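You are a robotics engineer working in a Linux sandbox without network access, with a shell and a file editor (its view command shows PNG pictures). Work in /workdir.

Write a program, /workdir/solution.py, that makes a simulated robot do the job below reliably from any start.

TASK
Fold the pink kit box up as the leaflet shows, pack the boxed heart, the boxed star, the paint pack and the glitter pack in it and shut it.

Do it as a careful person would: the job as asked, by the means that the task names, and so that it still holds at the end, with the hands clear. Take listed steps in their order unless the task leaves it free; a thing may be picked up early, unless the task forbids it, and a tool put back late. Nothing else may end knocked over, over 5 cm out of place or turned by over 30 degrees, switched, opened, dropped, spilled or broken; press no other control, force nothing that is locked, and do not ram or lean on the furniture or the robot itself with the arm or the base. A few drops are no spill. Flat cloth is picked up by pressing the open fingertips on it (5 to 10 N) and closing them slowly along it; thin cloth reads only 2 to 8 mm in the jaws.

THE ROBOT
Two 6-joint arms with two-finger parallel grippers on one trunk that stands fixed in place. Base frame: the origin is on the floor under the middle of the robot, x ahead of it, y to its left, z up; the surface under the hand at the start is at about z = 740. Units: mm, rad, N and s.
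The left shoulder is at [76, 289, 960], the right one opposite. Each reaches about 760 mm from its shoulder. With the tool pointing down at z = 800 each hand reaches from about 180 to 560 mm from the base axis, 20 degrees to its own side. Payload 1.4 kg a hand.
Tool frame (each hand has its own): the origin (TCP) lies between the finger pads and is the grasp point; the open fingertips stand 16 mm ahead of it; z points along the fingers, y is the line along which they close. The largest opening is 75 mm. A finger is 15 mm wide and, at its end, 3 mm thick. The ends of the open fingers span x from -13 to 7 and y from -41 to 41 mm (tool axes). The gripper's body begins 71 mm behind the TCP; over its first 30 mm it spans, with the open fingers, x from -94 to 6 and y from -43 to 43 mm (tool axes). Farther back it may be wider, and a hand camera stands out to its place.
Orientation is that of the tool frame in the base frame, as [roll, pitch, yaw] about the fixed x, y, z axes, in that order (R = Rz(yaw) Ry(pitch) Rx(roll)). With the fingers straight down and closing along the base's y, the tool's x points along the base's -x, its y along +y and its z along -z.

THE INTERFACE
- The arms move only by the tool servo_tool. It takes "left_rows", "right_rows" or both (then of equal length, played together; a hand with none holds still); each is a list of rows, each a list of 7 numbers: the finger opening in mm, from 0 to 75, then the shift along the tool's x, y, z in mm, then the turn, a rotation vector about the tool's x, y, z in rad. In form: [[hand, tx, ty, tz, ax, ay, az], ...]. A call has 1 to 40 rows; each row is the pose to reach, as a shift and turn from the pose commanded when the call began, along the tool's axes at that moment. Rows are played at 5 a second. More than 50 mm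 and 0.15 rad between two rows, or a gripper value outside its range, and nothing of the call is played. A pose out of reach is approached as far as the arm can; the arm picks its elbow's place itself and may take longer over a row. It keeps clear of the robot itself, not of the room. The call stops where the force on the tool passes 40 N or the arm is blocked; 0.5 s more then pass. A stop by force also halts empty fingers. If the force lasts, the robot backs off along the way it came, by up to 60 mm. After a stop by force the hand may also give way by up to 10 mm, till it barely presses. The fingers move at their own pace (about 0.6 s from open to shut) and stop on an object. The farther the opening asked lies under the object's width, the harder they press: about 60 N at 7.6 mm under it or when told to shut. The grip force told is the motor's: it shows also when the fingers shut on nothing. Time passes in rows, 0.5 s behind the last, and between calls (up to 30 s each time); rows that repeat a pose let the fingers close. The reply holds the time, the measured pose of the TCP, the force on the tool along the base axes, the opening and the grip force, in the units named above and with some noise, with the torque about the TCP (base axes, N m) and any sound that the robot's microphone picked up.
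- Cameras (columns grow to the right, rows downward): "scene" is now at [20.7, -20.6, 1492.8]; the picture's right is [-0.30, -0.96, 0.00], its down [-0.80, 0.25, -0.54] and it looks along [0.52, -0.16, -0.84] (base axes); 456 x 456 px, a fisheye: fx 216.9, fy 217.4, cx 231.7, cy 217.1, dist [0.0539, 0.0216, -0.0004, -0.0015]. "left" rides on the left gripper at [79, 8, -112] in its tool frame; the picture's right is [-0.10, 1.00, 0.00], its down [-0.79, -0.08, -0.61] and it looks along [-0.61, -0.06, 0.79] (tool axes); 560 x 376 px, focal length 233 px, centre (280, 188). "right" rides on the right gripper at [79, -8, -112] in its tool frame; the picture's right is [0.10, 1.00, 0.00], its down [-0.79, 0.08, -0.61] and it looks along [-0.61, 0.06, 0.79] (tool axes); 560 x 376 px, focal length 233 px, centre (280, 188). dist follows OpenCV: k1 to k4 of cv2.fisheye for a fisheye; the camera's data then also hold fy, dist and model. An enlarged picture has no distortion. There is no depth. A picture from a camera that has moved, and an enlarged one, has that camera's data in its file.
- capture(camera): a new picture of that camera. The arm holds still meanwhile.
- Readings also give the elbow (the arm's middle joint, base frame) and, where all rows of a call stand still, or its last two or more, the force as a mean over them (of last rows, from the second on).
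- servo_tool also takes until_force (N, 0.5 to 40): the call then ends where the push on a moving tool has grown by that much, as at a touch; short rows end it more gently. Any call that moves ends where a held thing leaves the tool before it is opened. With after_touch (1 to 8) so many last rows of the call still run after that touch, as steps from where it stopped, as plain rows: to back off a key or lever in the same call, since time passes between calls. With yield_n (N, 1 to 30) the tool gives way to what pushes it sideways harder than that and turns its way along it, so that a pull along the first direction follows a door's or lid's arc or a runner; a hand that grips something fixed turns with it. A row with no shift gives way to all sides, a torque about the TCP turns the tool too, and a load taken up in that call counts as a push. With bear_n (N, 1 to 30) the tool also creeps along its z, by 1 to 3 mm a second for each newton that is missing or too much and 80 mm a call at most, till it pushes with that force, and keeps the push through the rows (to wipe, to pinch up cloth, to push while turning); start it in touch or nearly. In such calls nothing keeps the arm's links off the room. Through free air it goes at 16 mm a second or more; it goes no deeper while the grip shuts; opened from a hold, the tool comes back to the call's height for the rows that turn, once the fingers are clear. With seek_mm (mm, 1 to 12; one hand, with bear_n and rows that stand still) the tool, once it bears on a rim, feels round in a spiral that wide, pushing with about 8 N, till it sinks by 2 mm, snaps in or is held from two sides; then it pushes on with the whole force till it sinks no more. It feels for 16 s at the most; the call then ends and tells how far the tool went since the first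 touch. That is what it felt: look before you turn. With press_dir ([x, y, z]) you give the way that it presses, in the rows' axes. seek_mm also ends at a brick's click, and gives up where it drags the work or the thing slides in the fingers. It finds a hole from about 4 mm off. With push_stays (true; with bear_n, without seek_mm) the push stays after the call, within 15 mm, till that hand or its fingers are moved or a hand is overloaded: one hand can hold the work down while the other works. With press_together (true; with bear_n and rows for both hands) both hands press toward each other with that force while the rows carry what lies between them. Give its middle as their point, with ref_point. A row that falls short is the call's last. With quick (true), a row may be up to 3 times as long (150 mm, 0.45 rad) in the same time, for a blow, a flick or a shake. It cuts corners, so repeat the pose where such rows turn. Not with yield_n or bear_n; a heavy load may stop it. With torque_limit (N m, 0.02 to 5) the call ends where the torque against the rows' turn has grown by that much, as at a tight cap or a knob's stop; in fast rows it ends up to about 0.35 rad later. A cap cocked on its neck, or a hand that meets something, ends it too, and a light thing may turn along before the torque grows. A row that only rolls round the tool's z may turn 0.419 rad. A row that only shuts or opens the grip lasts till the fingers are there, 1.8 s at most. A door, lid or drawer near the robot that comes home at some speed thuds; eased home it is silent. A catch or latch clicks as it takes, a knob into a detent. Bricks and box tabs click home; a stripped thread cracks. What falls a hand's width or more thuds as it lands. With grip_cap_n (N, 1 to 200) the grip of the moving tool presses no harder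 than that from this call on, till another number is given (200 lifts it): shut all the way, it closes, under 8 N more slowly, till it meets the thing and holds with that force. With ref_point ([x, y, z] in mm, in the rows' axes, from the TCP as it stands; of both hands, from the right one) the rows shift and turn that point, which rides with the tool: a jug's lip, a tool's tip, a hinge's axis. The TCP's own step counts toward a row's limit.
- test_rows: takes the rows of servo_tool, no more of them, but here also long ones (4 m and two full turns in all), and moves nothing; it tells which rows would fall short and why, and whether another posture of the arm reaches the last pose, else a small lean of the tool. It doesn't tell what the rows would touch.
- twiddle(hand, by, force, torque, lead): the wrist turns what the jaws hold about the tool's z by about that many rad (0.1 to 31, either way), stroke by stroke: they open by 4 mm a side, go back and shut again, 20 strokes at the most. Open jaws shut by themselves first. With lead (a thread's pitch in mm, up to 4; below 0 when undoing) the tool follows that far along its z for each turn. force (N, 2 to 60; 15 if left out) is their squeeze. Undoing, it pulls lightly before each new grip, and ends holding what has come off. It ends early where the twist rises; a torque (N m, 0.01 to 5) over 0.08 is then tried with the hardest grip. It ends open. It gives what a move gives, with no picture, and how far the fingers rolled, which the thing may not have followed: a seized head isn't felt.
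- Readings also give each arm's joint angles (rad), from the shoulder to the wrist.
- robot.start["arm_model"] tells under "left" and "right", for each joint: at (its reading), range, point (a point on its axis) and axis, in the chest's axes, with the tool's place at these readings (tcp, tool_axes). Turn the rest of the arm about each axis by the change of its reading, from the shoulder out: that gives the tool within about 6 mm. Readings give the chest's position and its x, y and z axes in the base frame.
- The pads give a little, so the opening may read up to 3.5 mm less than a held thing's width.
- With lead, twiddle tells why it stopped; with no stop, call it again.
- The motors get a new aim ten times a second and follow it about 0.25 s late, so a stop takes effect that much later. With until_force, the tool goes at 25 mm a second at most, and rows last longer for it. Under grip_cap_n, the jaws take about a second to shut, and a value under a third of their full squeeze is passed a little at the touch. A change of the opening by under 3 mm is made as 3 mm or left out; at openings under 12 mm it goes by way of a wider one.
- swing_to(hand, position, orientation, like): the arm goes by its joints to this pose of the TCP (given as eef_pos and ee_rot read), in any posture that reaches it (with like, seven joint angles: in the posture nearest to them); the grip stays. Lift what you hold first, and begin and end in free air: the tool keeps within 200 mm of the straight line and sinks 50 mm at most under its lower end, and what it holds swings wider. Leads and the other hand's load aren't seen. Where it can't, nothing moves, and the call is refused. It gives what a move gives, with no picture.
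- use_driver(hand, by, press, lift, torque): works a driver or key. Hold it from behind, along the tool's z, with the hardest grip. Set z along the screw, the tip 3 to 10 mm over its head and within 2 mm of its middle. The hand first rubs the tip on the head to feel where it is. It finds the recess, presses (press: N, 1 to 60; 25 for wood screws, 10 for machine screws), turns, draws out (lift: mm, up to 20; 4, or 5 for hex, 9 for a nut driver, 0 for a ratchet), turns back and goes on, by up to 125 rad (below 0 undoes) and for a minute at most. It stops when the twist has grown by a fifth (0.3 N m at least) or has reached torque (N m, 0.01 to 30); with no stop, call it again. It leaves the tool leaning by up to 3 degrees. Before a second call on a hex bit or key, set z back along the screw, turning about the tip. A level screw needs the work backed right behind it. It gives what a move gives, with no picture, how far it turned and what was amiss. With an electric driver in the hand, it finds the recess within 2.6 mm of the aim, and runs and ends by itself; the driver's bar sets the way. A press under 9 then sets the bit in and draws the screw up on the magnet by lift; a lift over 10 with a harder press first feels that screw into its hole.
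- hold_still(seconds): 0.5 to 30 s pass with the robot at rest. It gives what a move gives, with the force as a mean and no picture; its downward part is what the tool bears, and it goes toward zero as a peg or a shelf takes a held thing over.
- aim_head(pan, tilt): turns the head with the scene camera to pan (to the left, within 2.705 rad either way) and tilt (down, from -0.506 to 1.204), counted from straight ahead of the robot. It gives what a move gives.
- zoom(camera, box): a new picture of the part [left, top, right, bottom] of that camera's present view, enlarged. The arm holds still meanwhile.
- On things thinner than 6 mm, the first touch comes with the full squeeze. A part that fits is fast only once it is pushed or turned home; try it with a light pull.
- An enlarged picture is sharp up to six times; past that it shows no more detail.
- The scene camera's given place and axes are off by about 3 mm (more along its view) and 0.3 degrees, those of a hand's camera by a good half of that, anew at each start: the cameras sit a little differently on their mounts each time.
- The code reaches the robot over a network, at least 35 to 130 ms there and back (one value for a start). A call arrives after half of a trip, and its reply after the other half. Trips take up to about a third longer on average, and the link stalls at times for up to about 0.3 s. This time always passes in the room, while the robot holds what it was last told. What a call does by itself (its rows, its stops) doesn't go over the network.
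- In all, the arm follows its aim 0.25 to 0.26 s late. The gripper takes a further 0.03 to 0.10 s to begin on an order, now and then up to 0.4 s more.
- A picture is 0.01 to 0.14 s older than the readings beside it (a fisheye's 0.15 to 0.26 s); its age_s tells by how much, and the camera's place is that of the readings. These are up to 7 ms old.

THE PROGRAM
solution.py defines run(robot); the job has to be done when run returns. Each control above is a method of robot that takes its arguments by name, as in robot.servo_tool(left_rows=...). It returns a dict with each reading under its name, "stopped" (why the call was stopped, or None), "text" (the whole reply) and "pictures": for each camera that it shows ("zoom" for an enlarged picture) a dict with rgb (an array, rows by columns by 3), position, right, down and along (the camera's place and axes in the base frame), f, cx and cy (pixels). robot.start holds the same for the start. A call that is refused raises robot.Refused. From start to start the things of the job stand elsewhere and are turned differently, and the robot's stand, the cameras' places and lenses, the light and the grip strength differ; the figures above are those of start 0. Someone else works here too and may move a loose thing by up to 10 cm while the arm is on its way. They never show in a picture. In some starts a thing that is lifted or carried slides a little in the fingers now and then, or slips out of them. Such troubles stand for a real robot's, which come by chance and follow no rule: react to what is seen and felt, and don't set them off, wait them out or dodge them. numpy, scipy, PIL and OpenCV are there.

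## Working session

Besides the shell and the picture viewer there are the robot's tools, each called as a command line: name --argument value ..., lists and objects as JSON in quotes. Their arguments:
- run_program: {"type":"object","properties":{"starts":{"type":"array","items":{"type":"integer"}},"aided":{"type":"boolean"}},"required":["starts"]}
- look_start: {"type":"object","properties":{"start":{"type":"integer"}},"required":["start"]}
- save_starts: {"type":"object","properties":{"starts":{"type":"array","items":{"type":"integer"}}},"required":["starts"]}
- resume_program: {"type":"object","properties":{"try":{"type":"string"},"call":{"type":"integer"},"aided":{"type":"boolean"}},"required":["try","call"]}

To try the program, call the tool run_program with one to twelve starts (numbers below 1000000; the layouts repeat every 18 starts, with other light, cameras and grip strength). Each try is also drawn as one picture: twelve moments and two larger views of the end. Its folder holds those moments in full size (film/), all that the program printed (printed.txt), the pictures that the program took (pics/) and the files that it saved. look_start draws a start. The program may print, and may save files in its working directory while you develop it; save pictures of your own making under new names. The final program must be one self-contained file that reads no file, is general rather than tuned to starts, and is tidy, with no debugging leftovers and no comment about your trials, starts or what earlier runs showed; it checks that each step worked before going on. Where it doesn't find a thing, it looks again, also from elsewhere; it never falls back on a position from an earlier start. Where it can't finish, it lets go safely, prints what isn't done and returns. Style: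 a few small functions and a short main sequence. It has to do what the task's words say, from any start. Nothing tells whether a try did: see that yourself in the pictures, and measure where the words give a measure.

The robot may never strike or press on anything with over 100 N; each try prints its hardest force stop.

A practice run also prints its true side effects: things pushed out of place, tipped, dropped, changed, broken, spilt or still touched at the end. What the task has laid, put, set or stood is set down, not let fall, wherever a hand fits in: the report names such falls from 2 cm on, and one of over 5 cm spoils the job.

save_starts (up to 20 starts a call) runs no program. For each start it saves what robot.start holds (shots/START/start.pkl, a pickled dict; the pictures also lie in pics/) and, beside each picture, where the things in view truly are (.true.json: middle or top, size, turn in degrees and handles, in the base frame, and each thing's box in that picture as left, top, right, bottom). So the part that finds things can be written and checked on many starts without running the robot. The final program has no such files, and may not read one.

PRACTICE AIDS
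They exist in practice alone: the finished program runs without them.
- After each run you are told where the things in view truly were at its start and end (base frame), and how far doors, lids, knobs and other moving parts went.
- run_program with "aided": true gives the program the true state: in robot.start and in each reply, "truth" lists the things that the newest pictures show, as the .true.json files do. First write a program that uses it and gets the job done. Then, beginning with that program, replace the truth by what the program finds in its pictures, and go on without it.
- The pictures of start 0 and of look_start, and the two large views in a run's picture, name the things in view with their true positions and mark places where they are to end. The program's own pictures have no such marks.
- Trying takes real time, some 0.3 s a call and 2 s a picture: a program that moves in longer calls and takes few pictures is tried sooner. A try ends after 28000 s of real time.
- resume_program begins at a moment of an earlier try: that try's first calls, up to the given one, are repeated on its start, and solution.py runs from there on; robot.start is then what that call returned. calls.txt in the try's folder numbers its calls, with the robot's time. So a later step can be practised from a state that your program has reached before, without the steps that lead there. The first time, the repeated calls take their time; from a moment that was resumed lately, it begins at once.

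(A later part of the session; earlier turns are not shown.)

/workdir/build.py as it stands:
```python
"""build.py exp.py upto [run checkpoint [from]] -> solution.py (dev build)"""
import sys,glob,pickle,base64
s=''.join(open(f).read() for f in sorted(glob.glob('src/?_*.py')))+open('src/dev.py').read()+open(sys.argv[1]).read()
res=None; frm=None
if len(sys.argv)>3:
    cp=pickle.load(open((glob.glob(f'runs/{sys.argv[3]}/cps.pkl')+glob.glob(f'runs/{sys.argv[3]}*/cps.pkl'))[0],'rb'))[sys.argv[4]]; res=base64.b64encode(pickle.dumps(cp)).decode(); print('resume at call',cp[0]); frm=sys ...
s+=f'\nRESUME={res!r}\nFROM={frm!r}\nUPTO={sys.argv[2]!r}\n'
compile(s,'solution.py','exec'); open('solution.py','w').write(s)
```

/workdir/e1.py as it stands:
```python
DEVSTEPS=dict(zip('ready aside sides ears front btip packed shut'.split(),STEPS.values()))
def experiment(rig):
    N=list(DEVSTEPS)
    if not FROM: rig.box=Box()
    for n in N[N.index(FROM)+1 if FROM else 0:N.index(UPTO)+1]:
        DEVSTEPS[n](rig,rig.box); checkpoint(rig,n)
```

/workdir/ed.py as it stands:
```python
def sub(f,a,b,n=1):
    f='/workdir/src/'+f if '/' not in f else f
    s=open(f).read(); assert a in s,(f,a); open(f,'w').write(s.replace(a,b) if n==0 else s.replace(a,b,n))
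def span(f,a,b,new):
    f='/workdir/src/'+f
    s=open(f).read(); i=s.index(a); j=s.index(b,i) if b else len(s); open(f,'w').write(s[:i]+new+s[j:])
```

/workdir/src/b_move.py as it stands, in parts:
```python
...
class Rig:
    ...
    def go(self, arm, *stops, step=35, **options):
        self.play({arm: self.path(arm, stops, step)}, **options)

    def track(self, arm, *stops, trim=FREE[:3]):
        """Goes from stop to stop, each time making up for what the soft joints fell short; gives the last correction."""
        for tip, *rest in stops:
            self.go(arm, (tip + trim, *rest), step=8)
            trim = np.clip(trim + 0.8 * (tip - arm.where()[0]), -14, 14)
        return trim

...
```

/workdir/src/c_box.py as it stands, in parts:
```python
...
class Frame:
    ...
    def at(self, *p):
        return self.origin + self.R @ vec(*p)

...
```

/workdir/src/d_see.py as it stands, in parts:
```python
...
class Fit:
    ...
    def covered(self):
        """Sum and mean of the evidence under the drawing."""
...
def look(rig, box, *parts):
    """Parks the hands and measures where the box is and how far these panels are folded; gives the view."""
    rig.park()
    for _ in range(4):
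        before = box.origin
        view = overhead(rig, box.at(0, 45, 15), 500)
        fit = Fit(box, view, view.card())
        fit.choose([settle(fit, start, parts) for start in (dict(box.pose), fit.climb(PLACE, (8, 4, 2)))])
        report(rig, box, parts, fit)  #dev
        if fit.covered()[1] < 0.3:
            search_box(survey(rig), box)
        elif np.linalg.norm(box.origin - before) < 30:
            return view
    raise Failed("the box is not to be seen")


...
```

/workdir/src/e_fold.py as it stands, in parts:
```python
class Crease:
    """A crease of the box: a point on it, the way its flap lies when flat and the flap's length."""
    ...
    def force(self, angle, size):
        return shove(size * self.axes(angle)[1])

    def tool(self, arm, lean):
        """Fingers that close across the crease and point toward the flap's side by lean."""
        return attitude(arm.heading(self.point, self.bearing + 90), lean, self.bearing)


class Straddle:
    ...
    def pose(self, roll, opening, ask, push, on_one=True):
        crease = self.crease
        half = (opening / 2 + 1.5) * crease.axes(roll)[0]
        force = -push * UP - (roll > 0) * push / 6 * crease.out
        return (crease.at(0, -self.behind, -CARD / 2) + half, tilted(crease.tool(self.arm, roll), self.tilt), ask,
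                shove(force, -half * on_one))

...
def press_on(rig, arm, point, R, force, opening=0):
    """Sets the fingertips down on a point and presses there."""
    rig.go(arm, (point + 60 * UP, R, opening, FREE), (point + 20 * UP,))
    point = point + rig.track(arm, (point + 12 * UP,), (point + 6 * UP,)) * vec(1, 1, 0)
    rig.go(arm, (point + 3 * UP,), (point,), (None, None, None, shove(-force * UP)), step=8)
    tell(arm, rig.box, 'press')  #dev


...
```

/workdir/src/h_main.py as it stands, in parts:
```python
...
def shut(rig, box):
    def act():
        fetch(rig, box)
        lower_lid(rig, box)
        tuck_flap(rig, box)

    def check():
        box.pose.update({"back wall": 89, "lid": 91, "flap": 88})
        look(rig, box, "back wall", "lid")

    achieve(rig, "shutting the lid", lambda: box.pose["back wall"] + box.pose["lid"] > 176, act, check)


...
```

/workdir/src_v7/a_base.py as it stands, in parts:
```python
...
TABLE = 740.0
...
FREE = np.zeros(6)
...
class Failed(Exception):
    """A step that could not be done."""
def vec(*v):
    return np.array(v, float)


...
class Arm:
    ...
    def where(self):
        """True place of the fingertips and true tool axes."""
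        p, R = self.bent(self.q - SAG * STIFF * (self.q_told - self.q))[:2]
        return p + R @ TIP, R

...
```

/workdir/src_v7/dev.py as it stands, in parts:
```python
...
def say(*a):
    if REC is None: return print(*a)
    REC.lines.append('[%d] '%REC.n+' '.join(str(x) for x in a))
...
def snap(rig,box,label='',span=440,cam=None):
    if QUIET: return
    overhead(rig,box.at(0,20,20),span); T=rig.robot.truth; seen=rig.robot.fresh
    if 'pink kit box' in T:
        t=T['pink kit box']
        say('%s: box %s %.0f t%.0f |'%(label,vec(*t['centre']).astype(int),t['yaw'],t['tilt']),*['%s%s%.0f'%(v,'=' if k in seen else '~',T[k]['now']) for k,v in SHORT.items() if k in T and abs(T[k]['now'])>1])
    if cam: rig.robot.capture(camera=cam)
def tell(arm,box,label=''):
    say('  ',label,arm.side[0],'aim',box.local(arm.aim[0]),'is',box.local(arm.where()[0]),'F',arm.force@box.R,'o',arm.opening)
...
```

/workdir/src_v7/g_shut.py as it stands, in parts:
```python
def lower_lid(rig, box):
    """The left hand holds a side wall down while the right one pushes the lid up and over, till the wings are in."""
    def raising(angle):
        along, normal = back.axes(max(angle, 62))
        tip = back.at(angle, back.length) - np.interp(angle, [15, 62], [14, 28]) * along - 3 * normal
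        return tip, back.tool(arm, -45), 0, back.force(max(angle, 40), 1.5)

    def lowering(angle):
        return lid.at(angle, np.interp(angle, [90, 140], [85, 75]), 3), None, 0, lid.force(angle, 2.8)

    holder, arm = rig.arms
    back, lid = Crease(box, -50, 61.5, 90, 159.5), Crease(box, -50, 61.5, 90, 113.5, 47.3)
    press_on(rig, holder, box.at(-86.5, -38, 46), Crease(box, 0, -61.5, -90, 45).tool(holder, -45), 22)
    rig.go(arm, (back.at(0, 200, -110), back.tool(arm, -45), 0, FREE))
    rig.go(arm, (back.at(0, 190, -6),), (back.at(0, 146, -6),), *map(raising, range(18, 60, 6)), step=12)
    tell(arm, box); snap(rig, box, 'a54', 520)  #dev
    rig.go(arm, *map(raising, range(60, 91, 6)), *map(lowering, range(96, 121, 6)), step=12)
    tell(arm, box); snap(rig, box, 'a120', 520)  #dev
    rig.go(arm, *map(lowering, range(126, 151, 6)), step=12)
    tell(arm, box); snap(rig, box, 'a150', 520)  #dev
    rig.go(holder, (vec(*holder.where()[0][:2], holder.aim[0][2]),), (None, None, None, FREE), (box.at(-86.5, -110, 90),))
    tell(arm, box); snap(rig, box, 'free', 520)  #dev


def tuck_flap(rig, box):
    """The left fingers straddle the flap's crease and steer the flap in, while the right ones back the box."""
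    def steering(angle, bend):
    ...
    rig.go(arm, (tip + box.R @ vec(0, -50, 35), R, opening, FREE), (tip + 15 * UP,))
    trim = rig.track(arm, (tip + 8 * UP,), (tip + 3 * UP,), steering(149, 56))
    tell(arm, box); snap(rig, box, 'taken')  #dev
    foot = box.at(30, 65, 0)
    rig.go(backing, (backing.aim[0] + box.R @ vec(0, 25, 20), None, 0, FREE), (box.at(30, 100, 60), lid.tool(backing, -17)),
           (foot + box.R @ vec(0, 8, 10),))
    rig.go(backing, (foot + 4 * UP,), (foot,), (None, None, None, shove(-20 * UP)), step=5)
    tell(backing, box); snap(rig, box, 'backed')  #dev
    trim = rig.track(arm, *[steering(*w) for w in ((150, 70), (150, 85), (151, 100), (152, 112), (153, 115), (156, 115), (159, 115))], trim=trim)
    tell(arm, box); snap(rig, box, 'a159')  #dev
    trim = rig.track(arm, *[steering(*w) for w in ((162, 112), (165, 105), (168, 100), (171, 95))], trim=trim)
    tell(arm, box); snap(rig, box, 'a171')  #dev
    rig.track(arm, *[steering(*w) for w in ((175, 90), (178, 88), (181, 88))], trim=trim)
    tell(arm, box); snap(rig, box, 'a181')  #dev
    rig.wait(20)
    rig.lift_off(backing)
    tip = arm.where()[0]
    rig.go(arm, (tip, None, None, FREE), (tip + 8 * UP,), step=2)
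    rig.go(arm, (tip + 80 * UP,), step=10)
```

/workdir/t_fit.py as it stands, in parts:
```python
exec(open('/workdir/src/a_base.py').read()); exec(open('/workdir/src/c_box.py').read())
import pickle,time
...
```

```bash
cd /workdir; python3 - <<'E'
from ed import *
import shutil
shutil.copy('src_v7/c_box.py','src/c_box.py')
sub('d_see.py',"fit.covered()[1] < 0.3:","fit.covered()[1] < 0.2:")
span('g_shut.py',"    trim = rig.track(arm, *[steering(*w) for w in ((150, 70)","    tell(arm, box); snap(rig, box, 'a181')",'''    trim = rig.track(arm, steering(150, 70), steering(150, 85), steering(151, 100), trim=trim)
    for bend in BENDS:
        way = ((152, bend - 15), (153, bend), (156, bend), (159, bend), (162, bend - 3), (165, bend - 12), (168, bend - 20))
        rig.track(arm, *[steering(*w) for w in way[:4]], trim=trim); tell(arm, box); snap(rig, box, 'a159')  #dev
        way = way[3:]  #dev
        last = rig.track(arm, *[steering(*w) for w in way], trim=trim)
        tell(arm, box); snap(rig, box, 'a171')  #dev
        if arm.where()[0][2] < TABLE + 66:
            break
    else:
        raise Failed("the flap does not get past the front wall")
    rig.track(arm, *[steering(*w) for w in ((171, 100), (175, 92), (178, 88), (181, 88))], trim=last)
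''')
sub('g_shut.py',"rig.track(arm, *[steering(*w) for w in way[:4]], trim=trim); tell(arm, box); snap(rig, box, 'a159')  #dev\n        way = way[3:]  #dev","keep = trim; trim = rig.track(arm, *[steering(*w) for w in way[:4]], trim=trim); tell(arm, box); snap(rig, box, 'a159'); way = way[4:]  #dev")
sub('g_shut.py',"        tell(arm, box); snap(rig, box, 'a171')  #dev","        tell(arm, box); snap(rig, box, 'a171'); trim = keep  #dev")
sub('g_shut.py',"in BENDS:","in (108, 127, 139):")
E
python3 build.py e1.py shut 052_start15 packed
```

```text
resume at call 491
```

resume_program --try "052_start15" --call 491 --aided true

```text
start 15: the program ran to its end; ended at 1485 s after 172 calls; force stops 1, the hardest at 41 N; side effects: none; picture: runs/053_start15/film.png
truly, at the start (base frame, mm): pink kit box middle [451.0, 178.0, 741.0], turned -69.0 degrees; boxed heart middle [317.0, 328.0, 748.0], turned 168.0 degrees; pink kit box inside top [453.0, 179.0, 743.0], turned -69.0 degrees; boxed star middle [529.0, 428.0, 748.0], turned 49.0 degrees; paint pack middle [322.0, -116.0, 748.0], turned -161.0 degrees; glitter pack middle [491.0, -28.0, 748.0], turned 86.0 degrees; pink kit box left front ear middle [331.0, 248.0, 741.0], turned to -0.0 degrees (shut 90.0, open 0.0); pink kit box right front ear middle [410.0, 45.0, 741.0], turned to -0.0 degrees (shut 90.0, open 0.0); pink kit box inner wall middle [325.0, 129.0, 741.0], turned to 0.0 degrees (shut 90.0, open 0.0); pink kit box left side middle [412.0, 280.0, 741.0], turned to 0.0 degrees (shut 90.0, open 0.0); pink kit box wall top middle [349.0, 138.0, 741.0], turned to -0.0 degrees (shut 90.0, open 0.0); pink kit box front wall middle [373.0, 147.0, 741.0], turned to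 -0.0 degrees (shut 90.0, open 0.0); pink kit box left back ear middle [490.0, 310.0, 741.0], turned to 0.0 degrees (shut 90.0, open 0.0); pink kit box right side middle [491.0, 76.0, 741.0], turned to 0.0 degrees (shut 90.0, open 0.0); pink kit box back wall middle [530.0, 209.0, 741.0], turned to -0.0 degrees (shut 90.0, open 0.0); pink kit box left lid wing middle [570.0, 330.0, 741.0], turned to 0.0 degrees (shut 90.0, open 0.0)
truly, at the end (base frame, mm): pink kit box middle [377.0, 94.0, 741.0], turned 178.0 degrees; boxed heart middle [415.0, 83.0, 751.0], turned -179.0 degrees; pink kit box inside top [377.0, 92.0, 743.0], turned 178.0 degrees; boxed star middle [341.0, 81.0, 751.0], turned 174.0 degrees; paint pack middle [409.0, 120.0, 751.0], turned -179.0 degrees; glitter pack middle [333.0, 119.0, 751.0], turned -6.0 degrees; end wall middle [338.0, -530.0, 762.0], turned -87.0 degrees; pink kit box wall top middle [379.0, 153.0, 787.0], turned to 85.9 degrees (shut 90.0, open 0.0); pink kit box right front ear middle [321.0, 155.0, 764.0], turned to 89.6 degrees (shut 90.0, open 0.0); pink kit box lid flap middle [368.0, -125.0, 796.0], turned to 59.1 degrees (shut 90.0, open 0.0); pink kit box front wall middle [379.0, 156.0, 764.0], turned to 89.4 degrees (shut 90.0, open 0.0); end wall middle [408.0, -530.0, 762.0], turned -93.0 degrees; pink kit box inner wall middle [379.0, 149.0, 765.0], turned to 93.2 degrees (shut 90.0, open 0.0); pink kit box left front ear middle [437.0, 150.0, 764.0], turned to 89.6 degrees (shut 90.0, open 0.0); pink kit box right side middle [290.0, 98.0, 764.0], turned to 89.5 degrees (shut 90.0, open 0.0); long wall middle [488.0, -515.0, 762.0], turned -92.0 degrees
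truly, parts that move: pink kit box left front ear turns from 90 (shut) to 0 (open) degrees: -0 at the start, -11.8 to 144.1 on the way, 89.6 at the end; pink kit box right front ear turns from 90 (shut) to 0 (open) degrees: -0 at the start, -0.2 to 144.3 on the way, 89.6 at the end; pink kit box inner wall turns from 90 (shut) to 0 (open) degrees: 0 at the start, 0 to 108.1 on the way, 93.2 at the end; pink kit box left side turns from 90 (shut) to 0 (open) degrees: 0 at the start, 0 to 140.1 on the way, 89.5 at the end; pink kit box wall top turns from 90 (shut) to 0 (open) degrees: -0 at the start, -0.3 to 93.5 on the way, 85.9 at the end; pink kit box front wall turns from 90 (shut) to 0 (open) degrees: -0 at the start, -4.3 to 90.7 on the way, 89.4 at the end; pink kit box left back ear turns from 90 (shut) to 0 (open) degrees: 0 at the start, -11.8 to 144.7 on the way, 85.6 at the end; pink kit box right side turns from 90 (shut) to 0 (open) degrees: 0 at the start, 0 to 134.2 on the way, 89.5 at the end
Trouble while shutting the lid: a move was stopped: stopped in row 4 (right hand): the force on the tool passed its limit at 41 N (the readings are from after the stop); the commanded pose is now the measured one.
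ERROR Failed('shutting the lid did not work')
```

```bash
cd /workdir; cut -c1-170 runs/053_start15/dev.txt | sed -E 's/LS.*IW[=~][0-9]+//' | head -64
```

```text
[495]    press l aim [-83.3 -35.8  46. ] is [-87.8 -37.7  51.4] F [-1.  -0.9 19.6] o 0.0
[497]     r aim [-50.  145.9 106.3] is [-48.3 145.5 106.6] F [ 1.3  2.6 -1.5] o 0.0
[498] a54: box [369   3 742] 172 t0 |  BW=46 LID=11 LW=98 RW~98 FL=50
[499]     r aim [-50.   24.6 117.2] is [-48.2  24.8 118.8] F [-0.2  1.9  0.4] o 0.0
[500] a120: box [369   3 742] 172 t0 |  BW=91 LID=25 LW=98 RW~98 FL=50
[501]     r aim [-50.   -2.   87.4] is [-49.4  -5.8  91.3] F [-0.5  0.4  2.3] o 0.0
[502] a150: box [369   4 742] 172 t0 |  BW=90 LID=56 LW=98 RW~98 FL=50
[503]     r aim [-50.   -2.   87.4] is [-49.4  -5.8  91.3] F [-0.1  0.1  2.2] o 0.0
[504] free: box [369   4 741] 172 t0 |  BW=90 LID=56 LW=98 RW~98 FL=50
[508]     l aim [ 34.5 -36.9  91. ] is [ 30.9 -38.5  91.5] F [-4.   1.4  0.7] o 45.4
[509] taken: box [368   3 741] 172 t0 |  BW~90 LID=62 LW=98 RW=98 FL=55
[511]     r aim [30. 65.  0.] is [29.2 66.1  3.8] F [-1.   0.7 25.8] o 0.0
[512] backed: box [368   3 741] 172 t0 |  BW=90 LID=62 LW~98 RW=98 FL=55
[519]     l aim [ 20.2 -37.4  69. ] is [ 32.3 -33.6  74.6] F [ 3.7 -3.   1.7] o 31.0
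[520] a159: box [368  -1 741] 171 t0 |  BW=87 LID=75 LW~98 RW=98 FL=77
[523]     l aim [ 19.  -47.3  43.9] is [ 24.1 -41.9  57. ] F [-2.3 -2.1  8.5] o 38.2
[524] a171: box [370  -3 741] 170 t0 |  BW=91 LID=80 LW~98 RW=98 FL=62
[528]     l aim [ 39.  -40.2  34. ] is [ 22.3 -41.6  55. ] F [-1.7 -6.4 13.8] o 28.8
[529] a181: box [370  -3 741] 170 t0 |  BW=89 LID=88 LW~98 RW=98 FL=14
[535] look [372.8  -1.2 170.8] q0.48 err [2.8 1.8 0.8] BW 50/52 LID 56/54
[539]    press l aim [-84.4 -37.2  46. ] is [-88.6 -37.5  51.7] F [ 0.6  0.8 19.4] o 0.0
[541]     r aim [-50.  145.9 106.3] is [-46.9 140.4 110.2] F [-0.5  0.3 -1.8] o 0.0
[542] a54: box [370  -4 742] 170 t0 |  BW=52 LID=54 LW=98 RW~98 FL=34
[543]     r aim [-50.   24.6 117.2] is [-47.7  24.7 126.6] F [2.1 3.6 3.2] o 0.0
[544] a120: box [370  -4 742] 170 t0 |  BW=61 LID=64 LW=98 RW~98 FL=34
[545]     r aim [-50.   -2.   87.4] is [-47.9  -3.8 137.9] F [ 4.1 10.3 14.9] o 0.0
[546] a150: box [369   0 750] 169 t9 |  BW=64 LID=63 LW=98 RW~98 FL=34
[547]     r aim [-50.   -2.   87.4] is [-54.5 -11.8 118.7] F [0.4 2.7 6.8] o 0.0
[548] free: box [376  19 741] 177 t0 |  BW=68 LID=61 LW=98 RW~98 FL=34
[552]     l aim [ 25.1 -22.3  95.9] is [ 35.3 -50.4  93.6] F [ 2.5 -3.1 -0.4] o 45.4
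[553] taken: box [373   4 741] -167 t0 |  BW~68 LID=60 LW=98 RW=98 FL=95
[555]   ! stopped in row 4 (right hand): the force on the tool passed its limit at 41 N (the readings are from after the stop); the commanded pose is now the measured one
[555] !! shutting the lid a move was stopped: stopped in row 4 (right hand): the force on the tool passed its limit at 41 N (the readings are from after the stop); the co
[561] look [379.2   6.2 189.6] q0.38 err [1.2 2.2 0.6] BW 59/52 LID 40/54
[565]    press l aim [-84.9 -38.2  46. ] is [-91.3 -36.4  52.6] F [-0.1  0.1 19. ] o 0.0
[567]     r aim [-50.  145.9 106.3] is [-49.9 140.9 109.1] F [-2.   0.2  0.9] o 0.0
[568] a54: box [378   4 742] -171 t0 |  BW=52 LID=54 LW=98 RW~98 FL=50
[569]     r aim [-50.   24.6 117.2] is [-49.2  23.9 126.5] F [-0.6  2.1  3.2] o 0.0
[570] a120: box [377   4 742] -171 t0 |  BW=61 LID=63 LW=98 RW~98 FL=50
[571]     r aim [-50.   -2.   87.4] is [-47.5  13.6 127.2] F [ 1.8 10.7 12.3] o 0.0
[572] a150: box [375   7 744] -172 t1 |  BW=64 LID=62 LW=98 RW~98 FL=50
[573]     r aim [-50.   -2.   87.4] is [-51.8  -7.5 122.5] F [3.  1.7 7.2] o 0.0
[574] free: box [376  24 741] -169 t0 |  BW=68 LID=61 LW=98 RW~98 FL=50
[578]     l aim [ 29.2 -21.3 101.2] is [ 28.4 -49.6  94.7] F [ 2.7 -6.  -0.9] o 45.0
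[579] taken: box [376  22 741] -168 t0 |  BW~68 LID=60 LW=98 RW=99 FL=121
[581]     r aim [30. 65.  0.] is [25.8 68.4  5. ] F [ 0.2  0.6 24.6] o 0.0
[582] backed: box [371  26 741] -168 t0 |  BW=48 LID=54 LW~98 RW=98 FL=62
[589]     l aim [ 35.4 -48.7  66.5] is [ 30.7 -31.6  76.8] F [-2.8  2.2 -0.3] o 31.3
[590] a159: box [372  29 741] -169 t0 |  BW=47 LID=53 LW~98 RW=98 FL~63
[593]     l aim [ 34.2 -52.1  52.2] is [ 34.5 -49.8  48.9] F [0.4 1.2 0.7] o 35.3
[594] a171: box [372  29 741] -169 t0 |  BW=47 LID=53 LW~98 RW=98 FL~63
[598]     l aim [ 36.2 -55.4  50.6] is [ 29.2 -35.3  47.2] F [-1.   0.3 -0.4] o 25.9
[599] a181: box [372  29 741] -169 t0 |  BW=47 LID=53 LW~98 RW=98 FL~63
[605] look [379.    8.8 190.4] q0.34 err [  7.  -20.2  -0.6] BW 80/? LID 20/53
[605] carry left 13 [88. -0. 26.]
[607]   grip 2.2
[611] look [386.   19.5 180.7] q0.17 err [2.  0.5 0.7]
[613] look [390.8 -71.8 185.6] q0.58 err [  6.8 -90.8   5.6]
[613] carry left 13 [88. -0. 26.]
[615]   grip 2.2
[619] look [377.5 -14.  176.8] q0.62 err [  -0.5 -105.    -2.2]
[623]    press l aim [-84.1 -36.5  46. ] is [-88.7 -39.3  47. ] F [-0.8 -0.  18.3] o 0.0
[625]     r aim [-50.  145.9 106.3] is [-49.8 141.7 110.3] F [0.3 0.1 0.8] o 0.0
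[626] a54: box [378  91 741] 179 t0 |  BW=9 LID=39 LW=98 RW~91 FL=56
```

```bash
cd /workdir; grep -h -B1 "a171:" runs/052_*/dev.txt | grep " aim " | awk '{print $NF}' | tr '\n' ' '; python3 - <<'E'
from ed import *
sub('g_shut.py',"if arm.where()[0][2] < TABLE + 66:","if arm.where()[0][2] < TABLE + 66 and arm.opening < arm.grip + 3:")
sub('g_shut.py',"snap(rig, box, 'a171'); trim = keep","snap(rig, box, 'a171'); trim = keep; say('ask', arm.grip)")
sub('h_main.py','box.pose["lid"] > 176, act, check)','box.pose["lid"] > 176, act, check, 1)')
E
python3 build.py e1.py shut 052_start15 packed
```

```text
31.0 32.4 30.2 30.2 32.0 32.5 32.5 29.9 30.4 29.7 29.4 31.0 31.9 31.7 30.2 30.4 30.1 resume at call 491
```

resume_program --try "052_start15" --call 491 --aided true

```text
start 15: the program ran to its end; ended at 1240 s after 44 calls; force stops 0; side effects: none; picture: runs/054_start15/film.png
truly, at the start (base frame, mm): pink kit box middle [451.0, 178.0, 741.0], turned -69.0 degrees; boxed heart middle [317.0, 328.0, 748.0], turned 168.0 degrees; pink kit box inside top [453.0, 179.0, 743.0], turned -69.0 degrees; boxed star middle [529.0, 428.0, 748.0], turned 49.0 degrees; paint pack middle [322.0, -116.0, 748.0], turned -161.0 degrees; glitter pack middle [491.0, -28.0, 748.0], turned 86.0 degrees; pink kit box left front ear middle [331.0, 248.0, 741.0], turned to -0.0 degrees (shut 90.0, open 0.0); pink kit box right front ear middle [410.0, 45.0, 741.0], turned to -0.0 degrees (shut 90.0, open 0.0); pink kit box inner wall middle [325.0, 129.0, 741.0], turned to 0.0 degrees (shut 90.0, open 0.0); pink kit box left side middle [412.0, 280.0, 741.0], turned to 0.0 degrees (shut 90.0, open 0.0); pink kit box wall top middle [349.0, 138.0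, 741.0], turned to -0.0 degrees (shut 90.0, open 0.0); pink kit box front wall middle [373.0, 147.0, 741.0], turned to -0.0 degrees (shut 90.0, open 0.0); pink kit box left back ear middle [490.0, 310.0, 741.0], turned to 0.0 degrees (shut 90.0, open 0.0); pink kit box right side middle [491.0, 76.0, 741.0], turned to 0.0 degrees (shut 90.0, open 0.0); pink kit box back wall middle [530.0, 209.0, 741.0], turned to -0.0 degrees (shut 90.0, open 0.0); pink kit box left lid wing middle [570.0, 330.0, 741.0], turned to 0.0 degrees (shut 90.0, open 0.0)
truly, at the end (base frame, mm): pink kit box middle [369.0, -2.0, 741.0], turned 171.0 degrees; boxed heart middle [401.0, -29.0, 751.0], turned 173.0 degrees; pink kit box inside top [369.0, -4.0, 743.0], turned 171.0 degrees; boxed star middle [333.0, -19.0, 751.0], turned 172.0 degrees; paint pack middle [401.0, 16.0, 751.0], turned 172.0 degrees; glitter pack middle [328.0, 22.0, 751.0], turned -8.0 degrees; end wall middle [338.0, -530.0, 762.0], turned -87.0 degrees; end wall middle [408.0, -530.0, 762.0], turned -93.0 degrees; pink kit box lid middle [358.0, -75.0, 831.0], turned to 54.0 degrees (shut 90.0, open 0.0); pink kit box lid flap middle [362.0, -45.0, 897.0], turned to 35.8 degrees (shut 90.0, open 0.0); pink kit box right lid wing middle [281.0, -47.0, 829.0], turned to 97.9 degrees (shut 90.0, open 0.0); long wall middle [488.0, -515.0, 762.0], turned -92.0 degrees; pink kit box left lid wing middle [439.0, -71.0, 829.0], turned to 98.3 degrees (shut 90.0, open 0.0); pink kit box back wall middle [357.0, -77.0, 759.0], turned to 52.1 degrees (shut 90.0, open 0.0); pink kit box wall top middle [378.0, 55.0, 787.0], turned to 85.7 degrees (shut 90.0, open 0.0); pink kit box right back ear middle [299.0, -52.0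, 764.0], turned to 86.7 degrees (shut 90.0, open 0.0)
truly, parts that move: pink kit box left front ear turns from 90 (shut) to 0 (open) degrees: -0 at the start, -0 to -0 on the way, -0 at the end; pink kit box right front ear turns from 90 (shut) to 0 (open) degrees: -0 at the start, -0 to -0 on the way, -0 at the end; pink kit box inner wall turns from 90 (shut) to 0 (open) degrees: 0 at the start, 0 to 93.4 on the way, 93.4 at the end; pink kit box left side turns from 90 (shut) to 0 (open) degrees: 0 at the start, 0 to 89 on the way, 89 at the end; pink kit box wall top turns from 90 (shut) to 0 (open) degrees: -0 at the start, -0 to 87.7 on the way, 85.7 at the end; pink kit box front wall turns from 90 (shut) to 0 (open) degrees: -0 at the start, -0 to 90.6 on the way, 89.4 at the end; pink kit box left back ear turns from 90 (shut) to 0 (open) degrees: 0 at the start, 0 to 90.1 on the way, 88.4 at the end; pink kit box right side turns from 90 (shut) to 0 (open) degrees: 0 at the start, 0 to 89.8 on the way, 89.7 at the end
ERROR Failed('shutting the lid did not work')
```

```bash
cd /workdir; cut -c1-170 runs/054_start15/dev.txt | sed -E 's/LS.*IW[=~][0-9]+//' | tail -n +10| head -40
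```

```text
[508]     l aim [ 33.1 -36.7  89.4] is [ 28.4 -38.   93.6] F [-1.6  0.6  2. ] o 45.4
[509] taken: box [369   4 741] 172 t0 |  BW=90 LID=61 LW=98 RW=98 FL=58
[511]     r aim [30. 65.  0.] is [26.9 65.8  4.8] F [ 1.2 -0.2 25.3] o 0.0
[512] backed: box [369   4 741] 172 t0 |  BW=90 LID=61 LW~98 RW=98 FL=58
[519]     l aim [ 24.5 -38.4  68.5] is [ 30.3 -33.9  73.5] F [-1.3  0.1  1.6] o 31.0
[520] a159: box [368  -2 741] 171 t0 |  BW=88 LID=76 LW~98 RW=98 FL=76
[523]     l aim [ 25.5 -46.5  45.8] is [ 27.1 -42.3  56.3] F [ 0.4 -2.1  7.5] o 37.8
[524] a171: box [369  -2 741] 171 t0 |  BW=90 LID=81 LW~98 RW=98 FL=60
[524] ask 36.89571116088945
[528]     l aim [ 35.5 -40.5  34. ] is [ 25.7 -39.7  55.6] F [-2.3 -5.7 13.3] o 26.6
[529] a181: box [369  -2 742] 171 t0 |  BW=88 LID=89 LW~98 RW=98 FL=16
[535] look [371.5  -0.2 171.8] q0.49 err [2.5 1.8 0.8] BW 52/52 LID 53/54
[535] Traceback (most recent call last):
  File "solution.py", line 1436, in run
  File "solution.py", line 1446, in experiment
  File "solution.py", line 1352, in shut
  File "solution.py", line 1250, in achieve
<run_path>.Failed: shutting the lid did not work

[535] t=210
```

```bash
cd /workdir; python3 - <<'E'
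from ed import *
sub('g_shut.py'," and arm.opening < arm.grip + 3:",":")
sub('g_shut.py',"; say('ask', arm.grip)","")
sub('g_shut.py',"(162, bend - 3), (165, bend - 12), (168, bend - 20))","(162, bend), (165, bend - 5), (168, bend - 15))")
sub('g_shut.py',"(108, 127, 139)","(113, 127, 139)")
E
python3 build.py e1.py shut 052_start15 packed
```

```text
resume at call 491
```

resume_program --try "052_start15" --call 491 --aided true

```text
start 15: the program ran to its end; ended at 1248 s after 53 calls; force stops 0; side effects: none; picture: runs/055_start15/film.png
truly, at the start (base frame, mm): pink kit box middle [451.0, 178.0, 741.0], turned -69.0 degrees; boxed heart middle [317.0, 328.0, 748.0], turned 168.0 degrees; pink kit box inside top [453.0, 179.0, 743.0], turned -69.0 degrees; boxed star middle [529.0, 428.0, 748.0], turned 49.0 degrees; paint pack middle [322.0, -116.0, 748.0], turned -161.0 degrees; glitter pack middle [491.0, -28.0, 748.0], turned 86.0 degrees; pink kit box left front ear middle [331.0, 248.0, 741.0], turned to -0.0 degrees (shut 90.0, open 0.0); pink kit box right front ear middle [410.0, 45.0, 741.0], turned to -0.0 degrees (shut 90.0, open 0.0); pink kit box inner wall middle [325.0, 129.0, 741.0], turned to 0.0 degrees (shut 90.0, open 0.0); pink kit box left side middle [412.0, 280.0, 741.0], turned to 0.0 degrees (shut 90.0, open 0.0); pink kit box wall top middle [349.0, 138.0, 741.0], turned to -0.0 degrees (shut 90.0, open 0.0); pink kit box front wall middle [373.0, 147.0, 741.0], turned to -0.0 degrees (shut 90.0, open 0.0); pink kit box left back ear middle [490.0, 310.0, 741.0], turned to 0.0 degrees (shut 90.0, open 0.0); pink kit box right side middle [491.0, 76.0, 741.0], turned to 0.0 degrees (shut 90.0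, open 0.0); pink kit box back wall middle [530.0, 209.0, 741.0], turned to -0.0 degrees (shut 90.0, open 0.0); pink kit box left lid wing middle [570.0, 330.0, 741.0], turned to 0.0 degrees (shut 90.0, open 0.0)
truly, at the end (base frame, mm): pink kit box middle [369.0, -2.0, 741.0], turned 172.0 degrees; boxed heart middle [401.0, -29.0, 751.0], turned 173.0 degrees; pink kit box inside top [369.0, -3.0, 743.0], turned 172.0 degrees; boxed star middle [333.0, -19.0, 751.0], turned 172.0 degrees; paint pack middle [402.0, 17.0, 751.0], turned 173.0 degrees; glitter pack middle [328.0, 21.0, 751.0], turned -8.0 degrees; end wall middle [338.0, -530.0, 762.0], turned -87.0 degrees; end wall middle [408.0, -530.0, 762.0], turned -93.0 degrees; long wall middle [488.0, -515.0, 762.0], turned -92.0 degrees; pink kit box wall top middle [378.0, 56.0, 787.0], turned to 87.4 degrees (shut 90.0, open 0.0); pink kit box back wall middle [360.0, -64.0, 764.0], turned to 87.2 degrees (shut 90.0, open 0.0); pink kit box right back ear middle [300.0, -51.0, 764.0], turned to 89.4 degrees (shut 90.0, open 0.0); pink kit box front wall middle [378.0, 60.0, 764.0], turned to 89.3 degrees (shut 90.0, open 0.0); pink kit box left back ear middle [422.0, -68.0, 764.0], turned to 89.4 degrees (shut 90.0, open 0.0); pink kit box inner wall middle [377.0, 53.0, 765.0], turned to 91.7 degrees (shut 90.0, open 0.0); pink kit box lid flap middle [377.0, 48.0, 769.0], turned to 87.0 degrees (shut 90.0, open 0.0)
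truly, parts that move: pink kit box left front ear turns from 90 (shut) to 0 (open) degrees: -0 at the start, -0 to -0 on the way, -0 at the end; pink kit box right front ear turns from 90 (shut) to 0 (open) degrees: -0 at the start, -0 to -0 on the way, -0 at the end; pink kit box inner wall turns from 90 (shut) to 0 (open) degrees: 0 at the start, 0 to 91.8 on the way, 91.7 at the end; pink kit box left side turns from 90 (shut) to 0 (open) degrees: 0 at the start, 0 to 89.1 on the way, 89 at the end; pink kit box wall top turns from 90 (shut) to 0 (open) degrees: -0 at the start, -0 to 87.7 on the way, 87.4 at the end; pink kit box front wall turns from 90 (shut) to 0 (open) degrees: -0 at the start, -0 to 89.5 on the way, 89.3 at the end; pink kit box left back ear turns from 90 (shut) to 0 (open) degrees: 0 at the start, 0 to 90.1 on the way, 89.4 at the end; pink kit box right side turns from 90 (shut) to 0 (open) degrees: 0 at the start, 0 to 89.8 on the way, 89.7 at the end
```

```bash
cd /workdir; cut -c1-170 runs/055_start15/dev.txt | sed -E 's/LS.*IW[=~][0-9]+//' | tail -n +13| head -24
```

```text
[512] backed: box [369   4 741] 172 t0 |  BW=90 LID=62 LW~98 RW=98 FL=56
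[519]     l aim [ 21.9 -35.1  66.6] is [ 31.8 -32.5  75.6] F [ 4.9 -4.1  4.4] o 29.9
[520] a159: box [369  -2 741] 172 t0 |  BW=88 LID=75 LW~98 RW=98 FL=80
[523]     l aim [ 19.3 -43.3  43.9] is [ 27.9 -35.   70.6] F [ 2.  -6.6 13.1] o 33.8
[524] a171: box [369  -3 741] 171 t0 |  BW=88 LID=75 LW~98 RW=98 FL=77
[528]     l aim [ 33.2 -29.2  65.5] is [ 27.2 -29.9  73.7] F [-0.9 -3.2  1.5] o 24.5
[529] a159: box [369  -2 741] 172 t0 |  BW=87 LID=76 LW~98 RW=98 FL=94
[532]     l aim [ 37.7 -36.   51.8] is [ 29.6 -29.9  61.2] F [-1.3 -2.3  4.8] o 28.8
[533] a171: box [369  -2 741] 172 t0 |  BW=87 LID=82 LW~98 RW=98 FL=93
[537]     l aim [ 35.8 -53.4  35.6] is [ 29.8 -27.6  51.2] F [ 1.8 -2.8  7.9] o 28.4
[538] a181: box [369  -1 741] 172 t0 |  BW=87 LID=91 LW~98 RW=98 FL=88
[544] look [371.2  -0.2 172. ] q0.94 err [2.2 1.8 0. ] BW 84/87 LID 122/?
[544] == cp shut t=187
[544] DONE
[544] t=187
```

```bash
cd /workdir; python3 - <<'E'
from ed import *
sub('g_shut.py',"(113, 127, 139)","(128, 140, 150)")
sub('h_main.py','box.pose["lid"] > 176, act, check, 1)','box.pose["lid"] > 176, act, check, 3)')
span('g_shut.py','    def lowering(angle):','''    rig.go(holder, (vec(''','''    def lowering(angle, radius=80):
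        return lid.at(angle, radius, 3), None, 0, lid.force(angle, 2.8)

    holder, arm = rig.arms
    back, lid = Crease(box, -50, 61.5, 90, 159.5), Crease(box, -50, 61.5, 90, 113.5, 47.3)
    if box.pose["lid"] < 30:
        way = [(back.at(0, 146, -6),), *map(raising, range(18, 91, 6))]
        way += [lowering(angle, np.interp(angle, [90, 140], [85, 75])) for angle in range(96, 151, 6)]
    else:  # a lid that stands half open only clears the ears if the back wall is stood up first
        way = [(back.at(angle, 40, 3), None, 0, back.force(angle, 3)) for angle in range(30, 91, 10)]
        way += [lowering(150, radius) for radius in range(3, 76, 8)]
    press_on(rig, holder, box.at(-86.5, -38, 46), Crease(box, 0, -61.5, -90, 45).tool(holder, -45), 22)
    rig.go(arm, (back.at(0, 200, -110), back.tool(arm, -45), 0, FREE))
    rig.go(arm, (back.at(0, 190, -6),), *way[:8], step=12); way = way[8:]; tell(arm, box); snap(rig, box, 'a54', 520)  #dev
    rig.go(arm, *way, step=12); tell(arm, box); snap(rig, box, 'a150', 520); way = None  #dev
    if way:  #dev
     rig.go(arm, (back.at(0, 190, -6),), *way, step=12)
''')
sub('g_shut.py',"def lowering(angle, radius=80):","def lowering(angle, radius):")
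E
cat > e4.py <<'E'
def experiment(rig):
    box=rig.box; box.pose.update({"back wall": 89, "lid": 91, "flap": 88}); look(rig, box, "back wall", "lid")
    lower_lid(rig,box); tuck_flap(rig,box); box.pose.update({"back wall": 89, "lid": 91, "flap": 88}); look(rig, box, "back wall", "lid")
E
python3 build.py e4.py shut 052_start15 packed
```

```text
resume at call 491
```

resume_program --try "054_start15" --call 44 --aided true

```text
start 15: the program ran to its end; ended at 98 s after 8 calls; force stops 0; side effects: order box is still touched; order box left side is still touched; picture: runs/056_start15/film.png
truly, at the start (base frame, mm): pink kit box middle [451.0, 178.0, 741.0], turned -69.0 degrees; boxed heart middle [317.0, 328.0, 748.0], turned 168.0 degrees; pink kit box inside top [453.0, 179.0, 743.0], turned -69.0 degrees; boxed star middle [529.0, 428.0, 748.0], turned 49.0 degrees; paint pack middle [322.0, -116.0, 748.0], turned -161.0 degrees; glitter pack middle [491.0, -28.0, 748.0], turned 86.0 degrees; pink kit box left front ear middle [331.0, 248.0, 741.0], turned to -0.0 degrees (shut 90.0, open 0.0); pink kit box right front ear middle [410.0, 45.0, 741.0], turned to -0.0 degrees (shut 90.0, open 0.0); pink kit box inner wall middle [325.0, 129.0, 741.0], turned to 0.0 degrees (shut 90.0, open 0.0); pink kit box left side middle [412.0, 280.0, 741.0], turned to 0.0 degrees (shut 90.0, open 0.0); pink kit box wall top middle [349.0, 138.0, 741.0], turned to -0.0 degrees (shut 90.0, open 0.0); pink kit box front wall middle [373.0, 147.0, 741.0], turned to -0.0 degrees (shut 90.0, open 0.0); pink kit box left back ear middle [490.0, 310.0, 741.0], turned to 0.0 degrees (shut 90.0, open 0.0); pink kit box right side middle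 [491.0, 76.0, 741.0], turned to 0.0 degrees (shut 90.0, open 0.0); pink kit box back wall middle [530.0, 209.0, 741.0], turned to -0.0 degrees (shut 90.0, open 0.0); pink kit box left lid wing middle [570.0, 330.0, 741.0], turned to 0.0 degrees (shut 90.0, open 0.0)
truly, at the end (base frame, mm): pink kit box middle [451.0, 178.0, 742.0], turned -69.0 degrees; boxed heart middle [317.0, 328.0, 748.0], turned 168.0 degrees; pink kit box inside top [453.0, 179.0, 743.0], turned -69.0 degrees; boxed star middle [529.0, 428.0, 748.0], turned 49.0 degrees; paint pack middle [322.0, -116.0, 748.0], turned -161.0 degrees; glitter pack middle [491.0, -28.0, 748.0], turned 86.0 degrees; pink kit box left side middle [412.0, 280.0, 741.0], turned to -0.1 degrees (shut 90.0, open 0.0); pink kit box left back ear middle [490.0, 310.0, 742.0], turned to 0.2 degrees (shut 90.0, open 0.0); pink kit box front wall middle [373.0, 147.0, 742.0], turned to -0.0 degrees (shut 90.0, open 0.0); pink kit box wall top middle [349.0, 138.0, 742.0], turned to -0.0 degrees (shut 90.0, open 0.0); pink kit box right side middle [491.0, 76.0, 742.0], turned to -0.0 degrees (shut 90.0, open 0.0); pink kit box right front ear middle [410.0, 45.0, 742.0], turned to -0.0 degrees (shut 90.0, open 0.0); pink kit box inner wall middle [325.0, 129.0, 742.0], turned to -0.0 degrees (shut 90.0, open 0.0); pink kit box left front ear middle [331.0, 248.0, 742.0], turned to 0.0 degrees (shut 90.0, open 0.0); pink kit box back wall middle [530.0, 209.0, 741.0], turned to 0.0 degrees (shut 90.0, open 0.0); pink kit box left lid wing middle [570.0, 330.0, 742.0], turned to 0.0 degrees (shut 90.0, open 0.0)
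truly, parts that move: pink kit box left front ear turns from 90 (shut) to 0 (open) degrees: -0 at the start, -0 to -0 on the way, 0 at the end; pink kit box right front ear turns from 90 (shut) to 0 (open) degrees: -0 at the start, -0 to -0 on the way, -0 at the end; pink kit box inner wall turns from 90 (shut) to 0 (open) degrees: 0 at the start, 0 to 0 on the way, -0 at the end; pink kit box left side turns from 90 (shut) to 0 (open) degrees: 0 at the start, -0.1 to 0 on the way, -0.1 at the end; pink kit box wall top turns from 90 (shut) to 0 (open) degrees: -0 at the start, -0 to -0 on the way, -0 at the end; pink kit box front wall turns from 90 (shut) to 0 (open) degrees: -0 at the start, -0 to -0 on the way, -0 at the end; pink kit box left back ear turns from 90 (shut) to 0 (open) degrees: 0 at the start, 0 to 0.2 on the way, 0.2 at the end; pink kit box right side turns from 90 (shut) to 0 (open) degrees: 0 at the start, 0 to 0 on the way, -0 at the end
ERROR Failed('a move was stopped: out of reach')
```

resume_program --try "054_start15" --call 535 --aided true

```text
start 15: the program ran to its end; ended at 1303 s after 50 calls; force stops 0; side effects: order box lid is still touched; picture: runs/057_start15/film.png
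truly, at the start (base frame, mm): pink kit box middle [451.0, 178.0, 741.0], turned -69.0 degrees; boxed heart middle [317.0, 328.0, 748.0], turned 168.0 degrees; pink kit box inside top [453.0, 179.0, 743.0], turned -69.0 degrees; boxed star middle [529.0, 428.0, 748.0], turned 49.0 degrees; paint pack middle [322.0, -116.0, 748.0], turned -161.0 degrees; glitter pack middle [491.0, -28.0, 748.0], turned 86.0 degrees; pink kit box left front ear middle [331.0, 248.0, 741.0], turned to -0.0 degrees (shut 90.0, open 0.0); pink kit box right front ear middle [410.0, 45.0, 741.0], turned to -0.0 degrees (shut 90.0, open 0.0); pink kit box inner wall middle [325.0, 129.0, 741.0], turned to 0.0 degrees (shut 90.0, open 0.0); pink kit box left side middle [412.0, 280.0, 741.0], turned to 0.0 degrees (shut 90.0, open 0.0); pink kit box wall top middle [349.0, 138.0, 741.0], turned to -0.0 degrees (shut 90.0, open 0.0); pink kit box front wall middle [373.0, 147.0, 741.0], turned to -0.0 degrees (shut 90.0, open 0.0); pink kit box left back ear middle [490.0, 310.0, 741.0], turned to 0.0 degrees (shut 90.0, open 0.0); pink kit box right side middle [491.0, 76.0, 741.0], turned to 0.0 degrees (shut 90.0, open 0.0); pink kit box back wall middle [530.0, 209.0, 741.0], turned to -0.0 degrees (shut 90.0, open 0.0); pink kit box left lid wing middle [570.0, 330.0, 741.0], turned to 0.0 degrees (shut 90.0, open 0.0)
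truly, at the end (base frame, mm): pink kit box middle [362.0, 37.0, 741.0], turned 154.0 degrees; boxed heart middle [384.0, 1.0, 751.0], turned 155.0 degrees; pink kit box inside top [361.0, 35.0, 743.0], turned 154.0 degrees; boxed star middle [323.0, 31.0, 751.0], turned 154.0 degrees; paint pack middle [399.0, 46.0, 751.0], turned 154.0 degrees; glitter pack middle [331.0, 74.0, 751.0], turned -26.0 degrees; pink kit box lid middle [359.0, 31.0, 791.0], turned to 87.8 degrees (shut 90.0, open 0.0); pink kit box back wall middle [334.0, -19.0, 764.0], turned to 87.9 degrees (shut 90.0, open 0.0); pink kit box wall top middle [388.0, 89.0, 787.0], turned to 85.7 degrees (shut 90.0, open 0.0); pink kit box left back ear middle [391.0, -43.0, 764.0], turned to 89.4 degrees (shut 90.0, open 0.0); pink kit box lid flap middle [391.0, 96.0, 787.0], turned to 29.0 degrees (shut 90.0, open 0.0); pink kit box inner wall middle [386.0, 86.0, 765.0], turned to 93.4 degrees (shut 90.0, open 0.0); pink kit box right lid wing middle [289.0, 70.0, 775.0], turned to 97.8 degrees (shut 90.0, open 0.0); pink kit box front wall middle [390.0, 92.0, 764.0], turned to 89.4 degrees (shut 90.0, open 0.0); pink kit box right side middle [284.0, 76.0, 764.0], turned to 89.5 degrees (shut 90.0, open 0.0); pink kit box right back ear middle [281.0, 12.0, 764.0], turned to 89.4 degrees (shut 90.0, open 0.0)
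truly, parts that move: pink kit box left front ear turns from 90 (shut) to 0 (open) degrees: -0 at the start, -0 to -0 on the way, -0 at the end; pink kit box right front ear turns from 90 (shut) to 0 (open) degrees: -0 at the start, -0 to -0 on the way, -0 at the end; pink kit box inner wall turns from 90 (shut) to 0 (open) degrees: 0 at the start, 0 to 93.4 on the way, 93.4 at the end; pink kit box left side turns from 90 (shut) to 0 (open) degrees: 0 at the start, 0 to 89.1 on the way, 88.9 at the end; pink kit box wall top turns from 90 (shut) to 0 (open) degrees: -0 at the start, -0 to 87.7 on the way, 85.7 at the end; pink kit box front wall turns from 90 (shut) to 0 (open) degrees: -0 at the start, -0 to 90.6 on the way, 89.4 at the end; pink kit box left back ear turns from 90 (shut) to 0 (open) degrees: 0 at the start, 0 to 90.1 on the way, 89.4 at the end; pink kit box right side turns from 90 (shut) to 0 (open) degrees: 0 at the start, 0 to 89.8 on the way, 89.5 at the end
ERROR Failed('the flap does not get past the front wall')
```

```bash
cd /workdir; cut -c1-170 runs/057_start15/dev.txt | sed -E 's/LS.*IW[=~][0-9]+//' | head -34
```

```text
[492] look [371.5  -0.8 171.2] q0.50 err [2.5 1.2 0.2] BW 52/52 LID 54/54
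[496]    press l aim [-83.9 -36.8  46. ] is [-88.9 -36.6  51.7] F [-0.9 -1.7 19.4] o 0.0
[498]     r aim [-50.   60.4  51.4] is [-50.   62.   44.9] F [-1.2  1.6  1.7] o 0.0
[499] a54: box [369  -3 741] 171 t0 |  BW=88 LID=53 LW=98 RW~98 FL=36
[500]     r aim [-50.   -2.   87.4] is [-39.2   8.6  67.4] F [4.  3.8 0.7] o 0.0
[501] a150: box [364  34 742] 153 t0 |  BW=88 LID=64 LW=98 RW~98 FL=36
[502]     r aim [-50.   -2.   87.4] is [-41.5   5.   69.9] F [ 0.   1.  -0.4] o 0.0
[503] free: box [364  35 741] 153 t0 |  BW=86 LID=66 LW=98 RW~98 FL=36
[507]     l aim [ 31.9 -36.8  91.8] is [ 30.9 -36.9  94.7] F [ 1.7 -1.6  1.2] o 45.4
[508] taken: box [364  35 741] 154 t0 |  BW=84 LID=71 LW=98 RW=98 FL=36
[510]     r aim [30. 65.  0.] is [27.8 63.7  5.1] F [ 0.7  1.6 24.7] o 0.0
[511] backed: box [364  35 741] 154 t0 |  BW=84 LID=71 LW~98 RW=98 FL=36
[518]     l aim [ 30.7 -43.5  58.3] is [ 27.3 -29.7  74.1] F [2.8 0.8 3.1] o 24.5
[519] a159: box [364  34 741] 154 t0 |  BW=86 LID=83 LW~98 RW=98 FL=36
[522]     l aim [ 37.1 -48.3  43.9] is [ 27.2 -29.5  66.3] F [-0.1  0.2  7.7] o 26.6
[523] a171: box [364  34 741] 154 t0 |  BW=88 LID=89 LW~98 RW=98 FL=19
[527]     l aim [ 33.5 -40.7  59.2] is [ 27.3 -25.8  76.7] F [-2.1 -0.4  2.3] o 18.7
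[528] a159: box [363  35 741] 154 t0 |  BW=86 LID=79 LW~98 RW=98 FL=32
[531]     l aim [ 37.3 -45.9  43.9] is [ 28.2 -29.   67.2] F [0.2 0.1 5.4] o 24.5
[532] a171: box [363  36 741] 154 t0 |  BW=88 LID=88 LW~98 RW=98 FL=27
[536]     l aim [ 35.2 -38.6  60.3] is [ 28.7 -25.1  81.1] F [-0.9  1.   1.6] o 15.1
[537] a159: box [362  37 741] 154 t0 |  BW=85 LID=75 LW~98 RW=98 FL=32
[540]     l aim [ 34.9 -42.2  44.5] is [ 30.8 -29.9  66.4] F [ 0.7 -0.3  5.5] o 20.9
[541] a171: box [362  37 741] 154 t0 |  BW=88 LID=88 LW~98 RW=98 FL=29
[541] Traceback (most recent call last):
  File "solution.py", line 1440, in run
  File "solution.py", line 1447, in experiment
  File "solution.py", line 1223, in tuck_flap
<run_path>.Failed: the flap does not get past the front wall

[541] t=143
```

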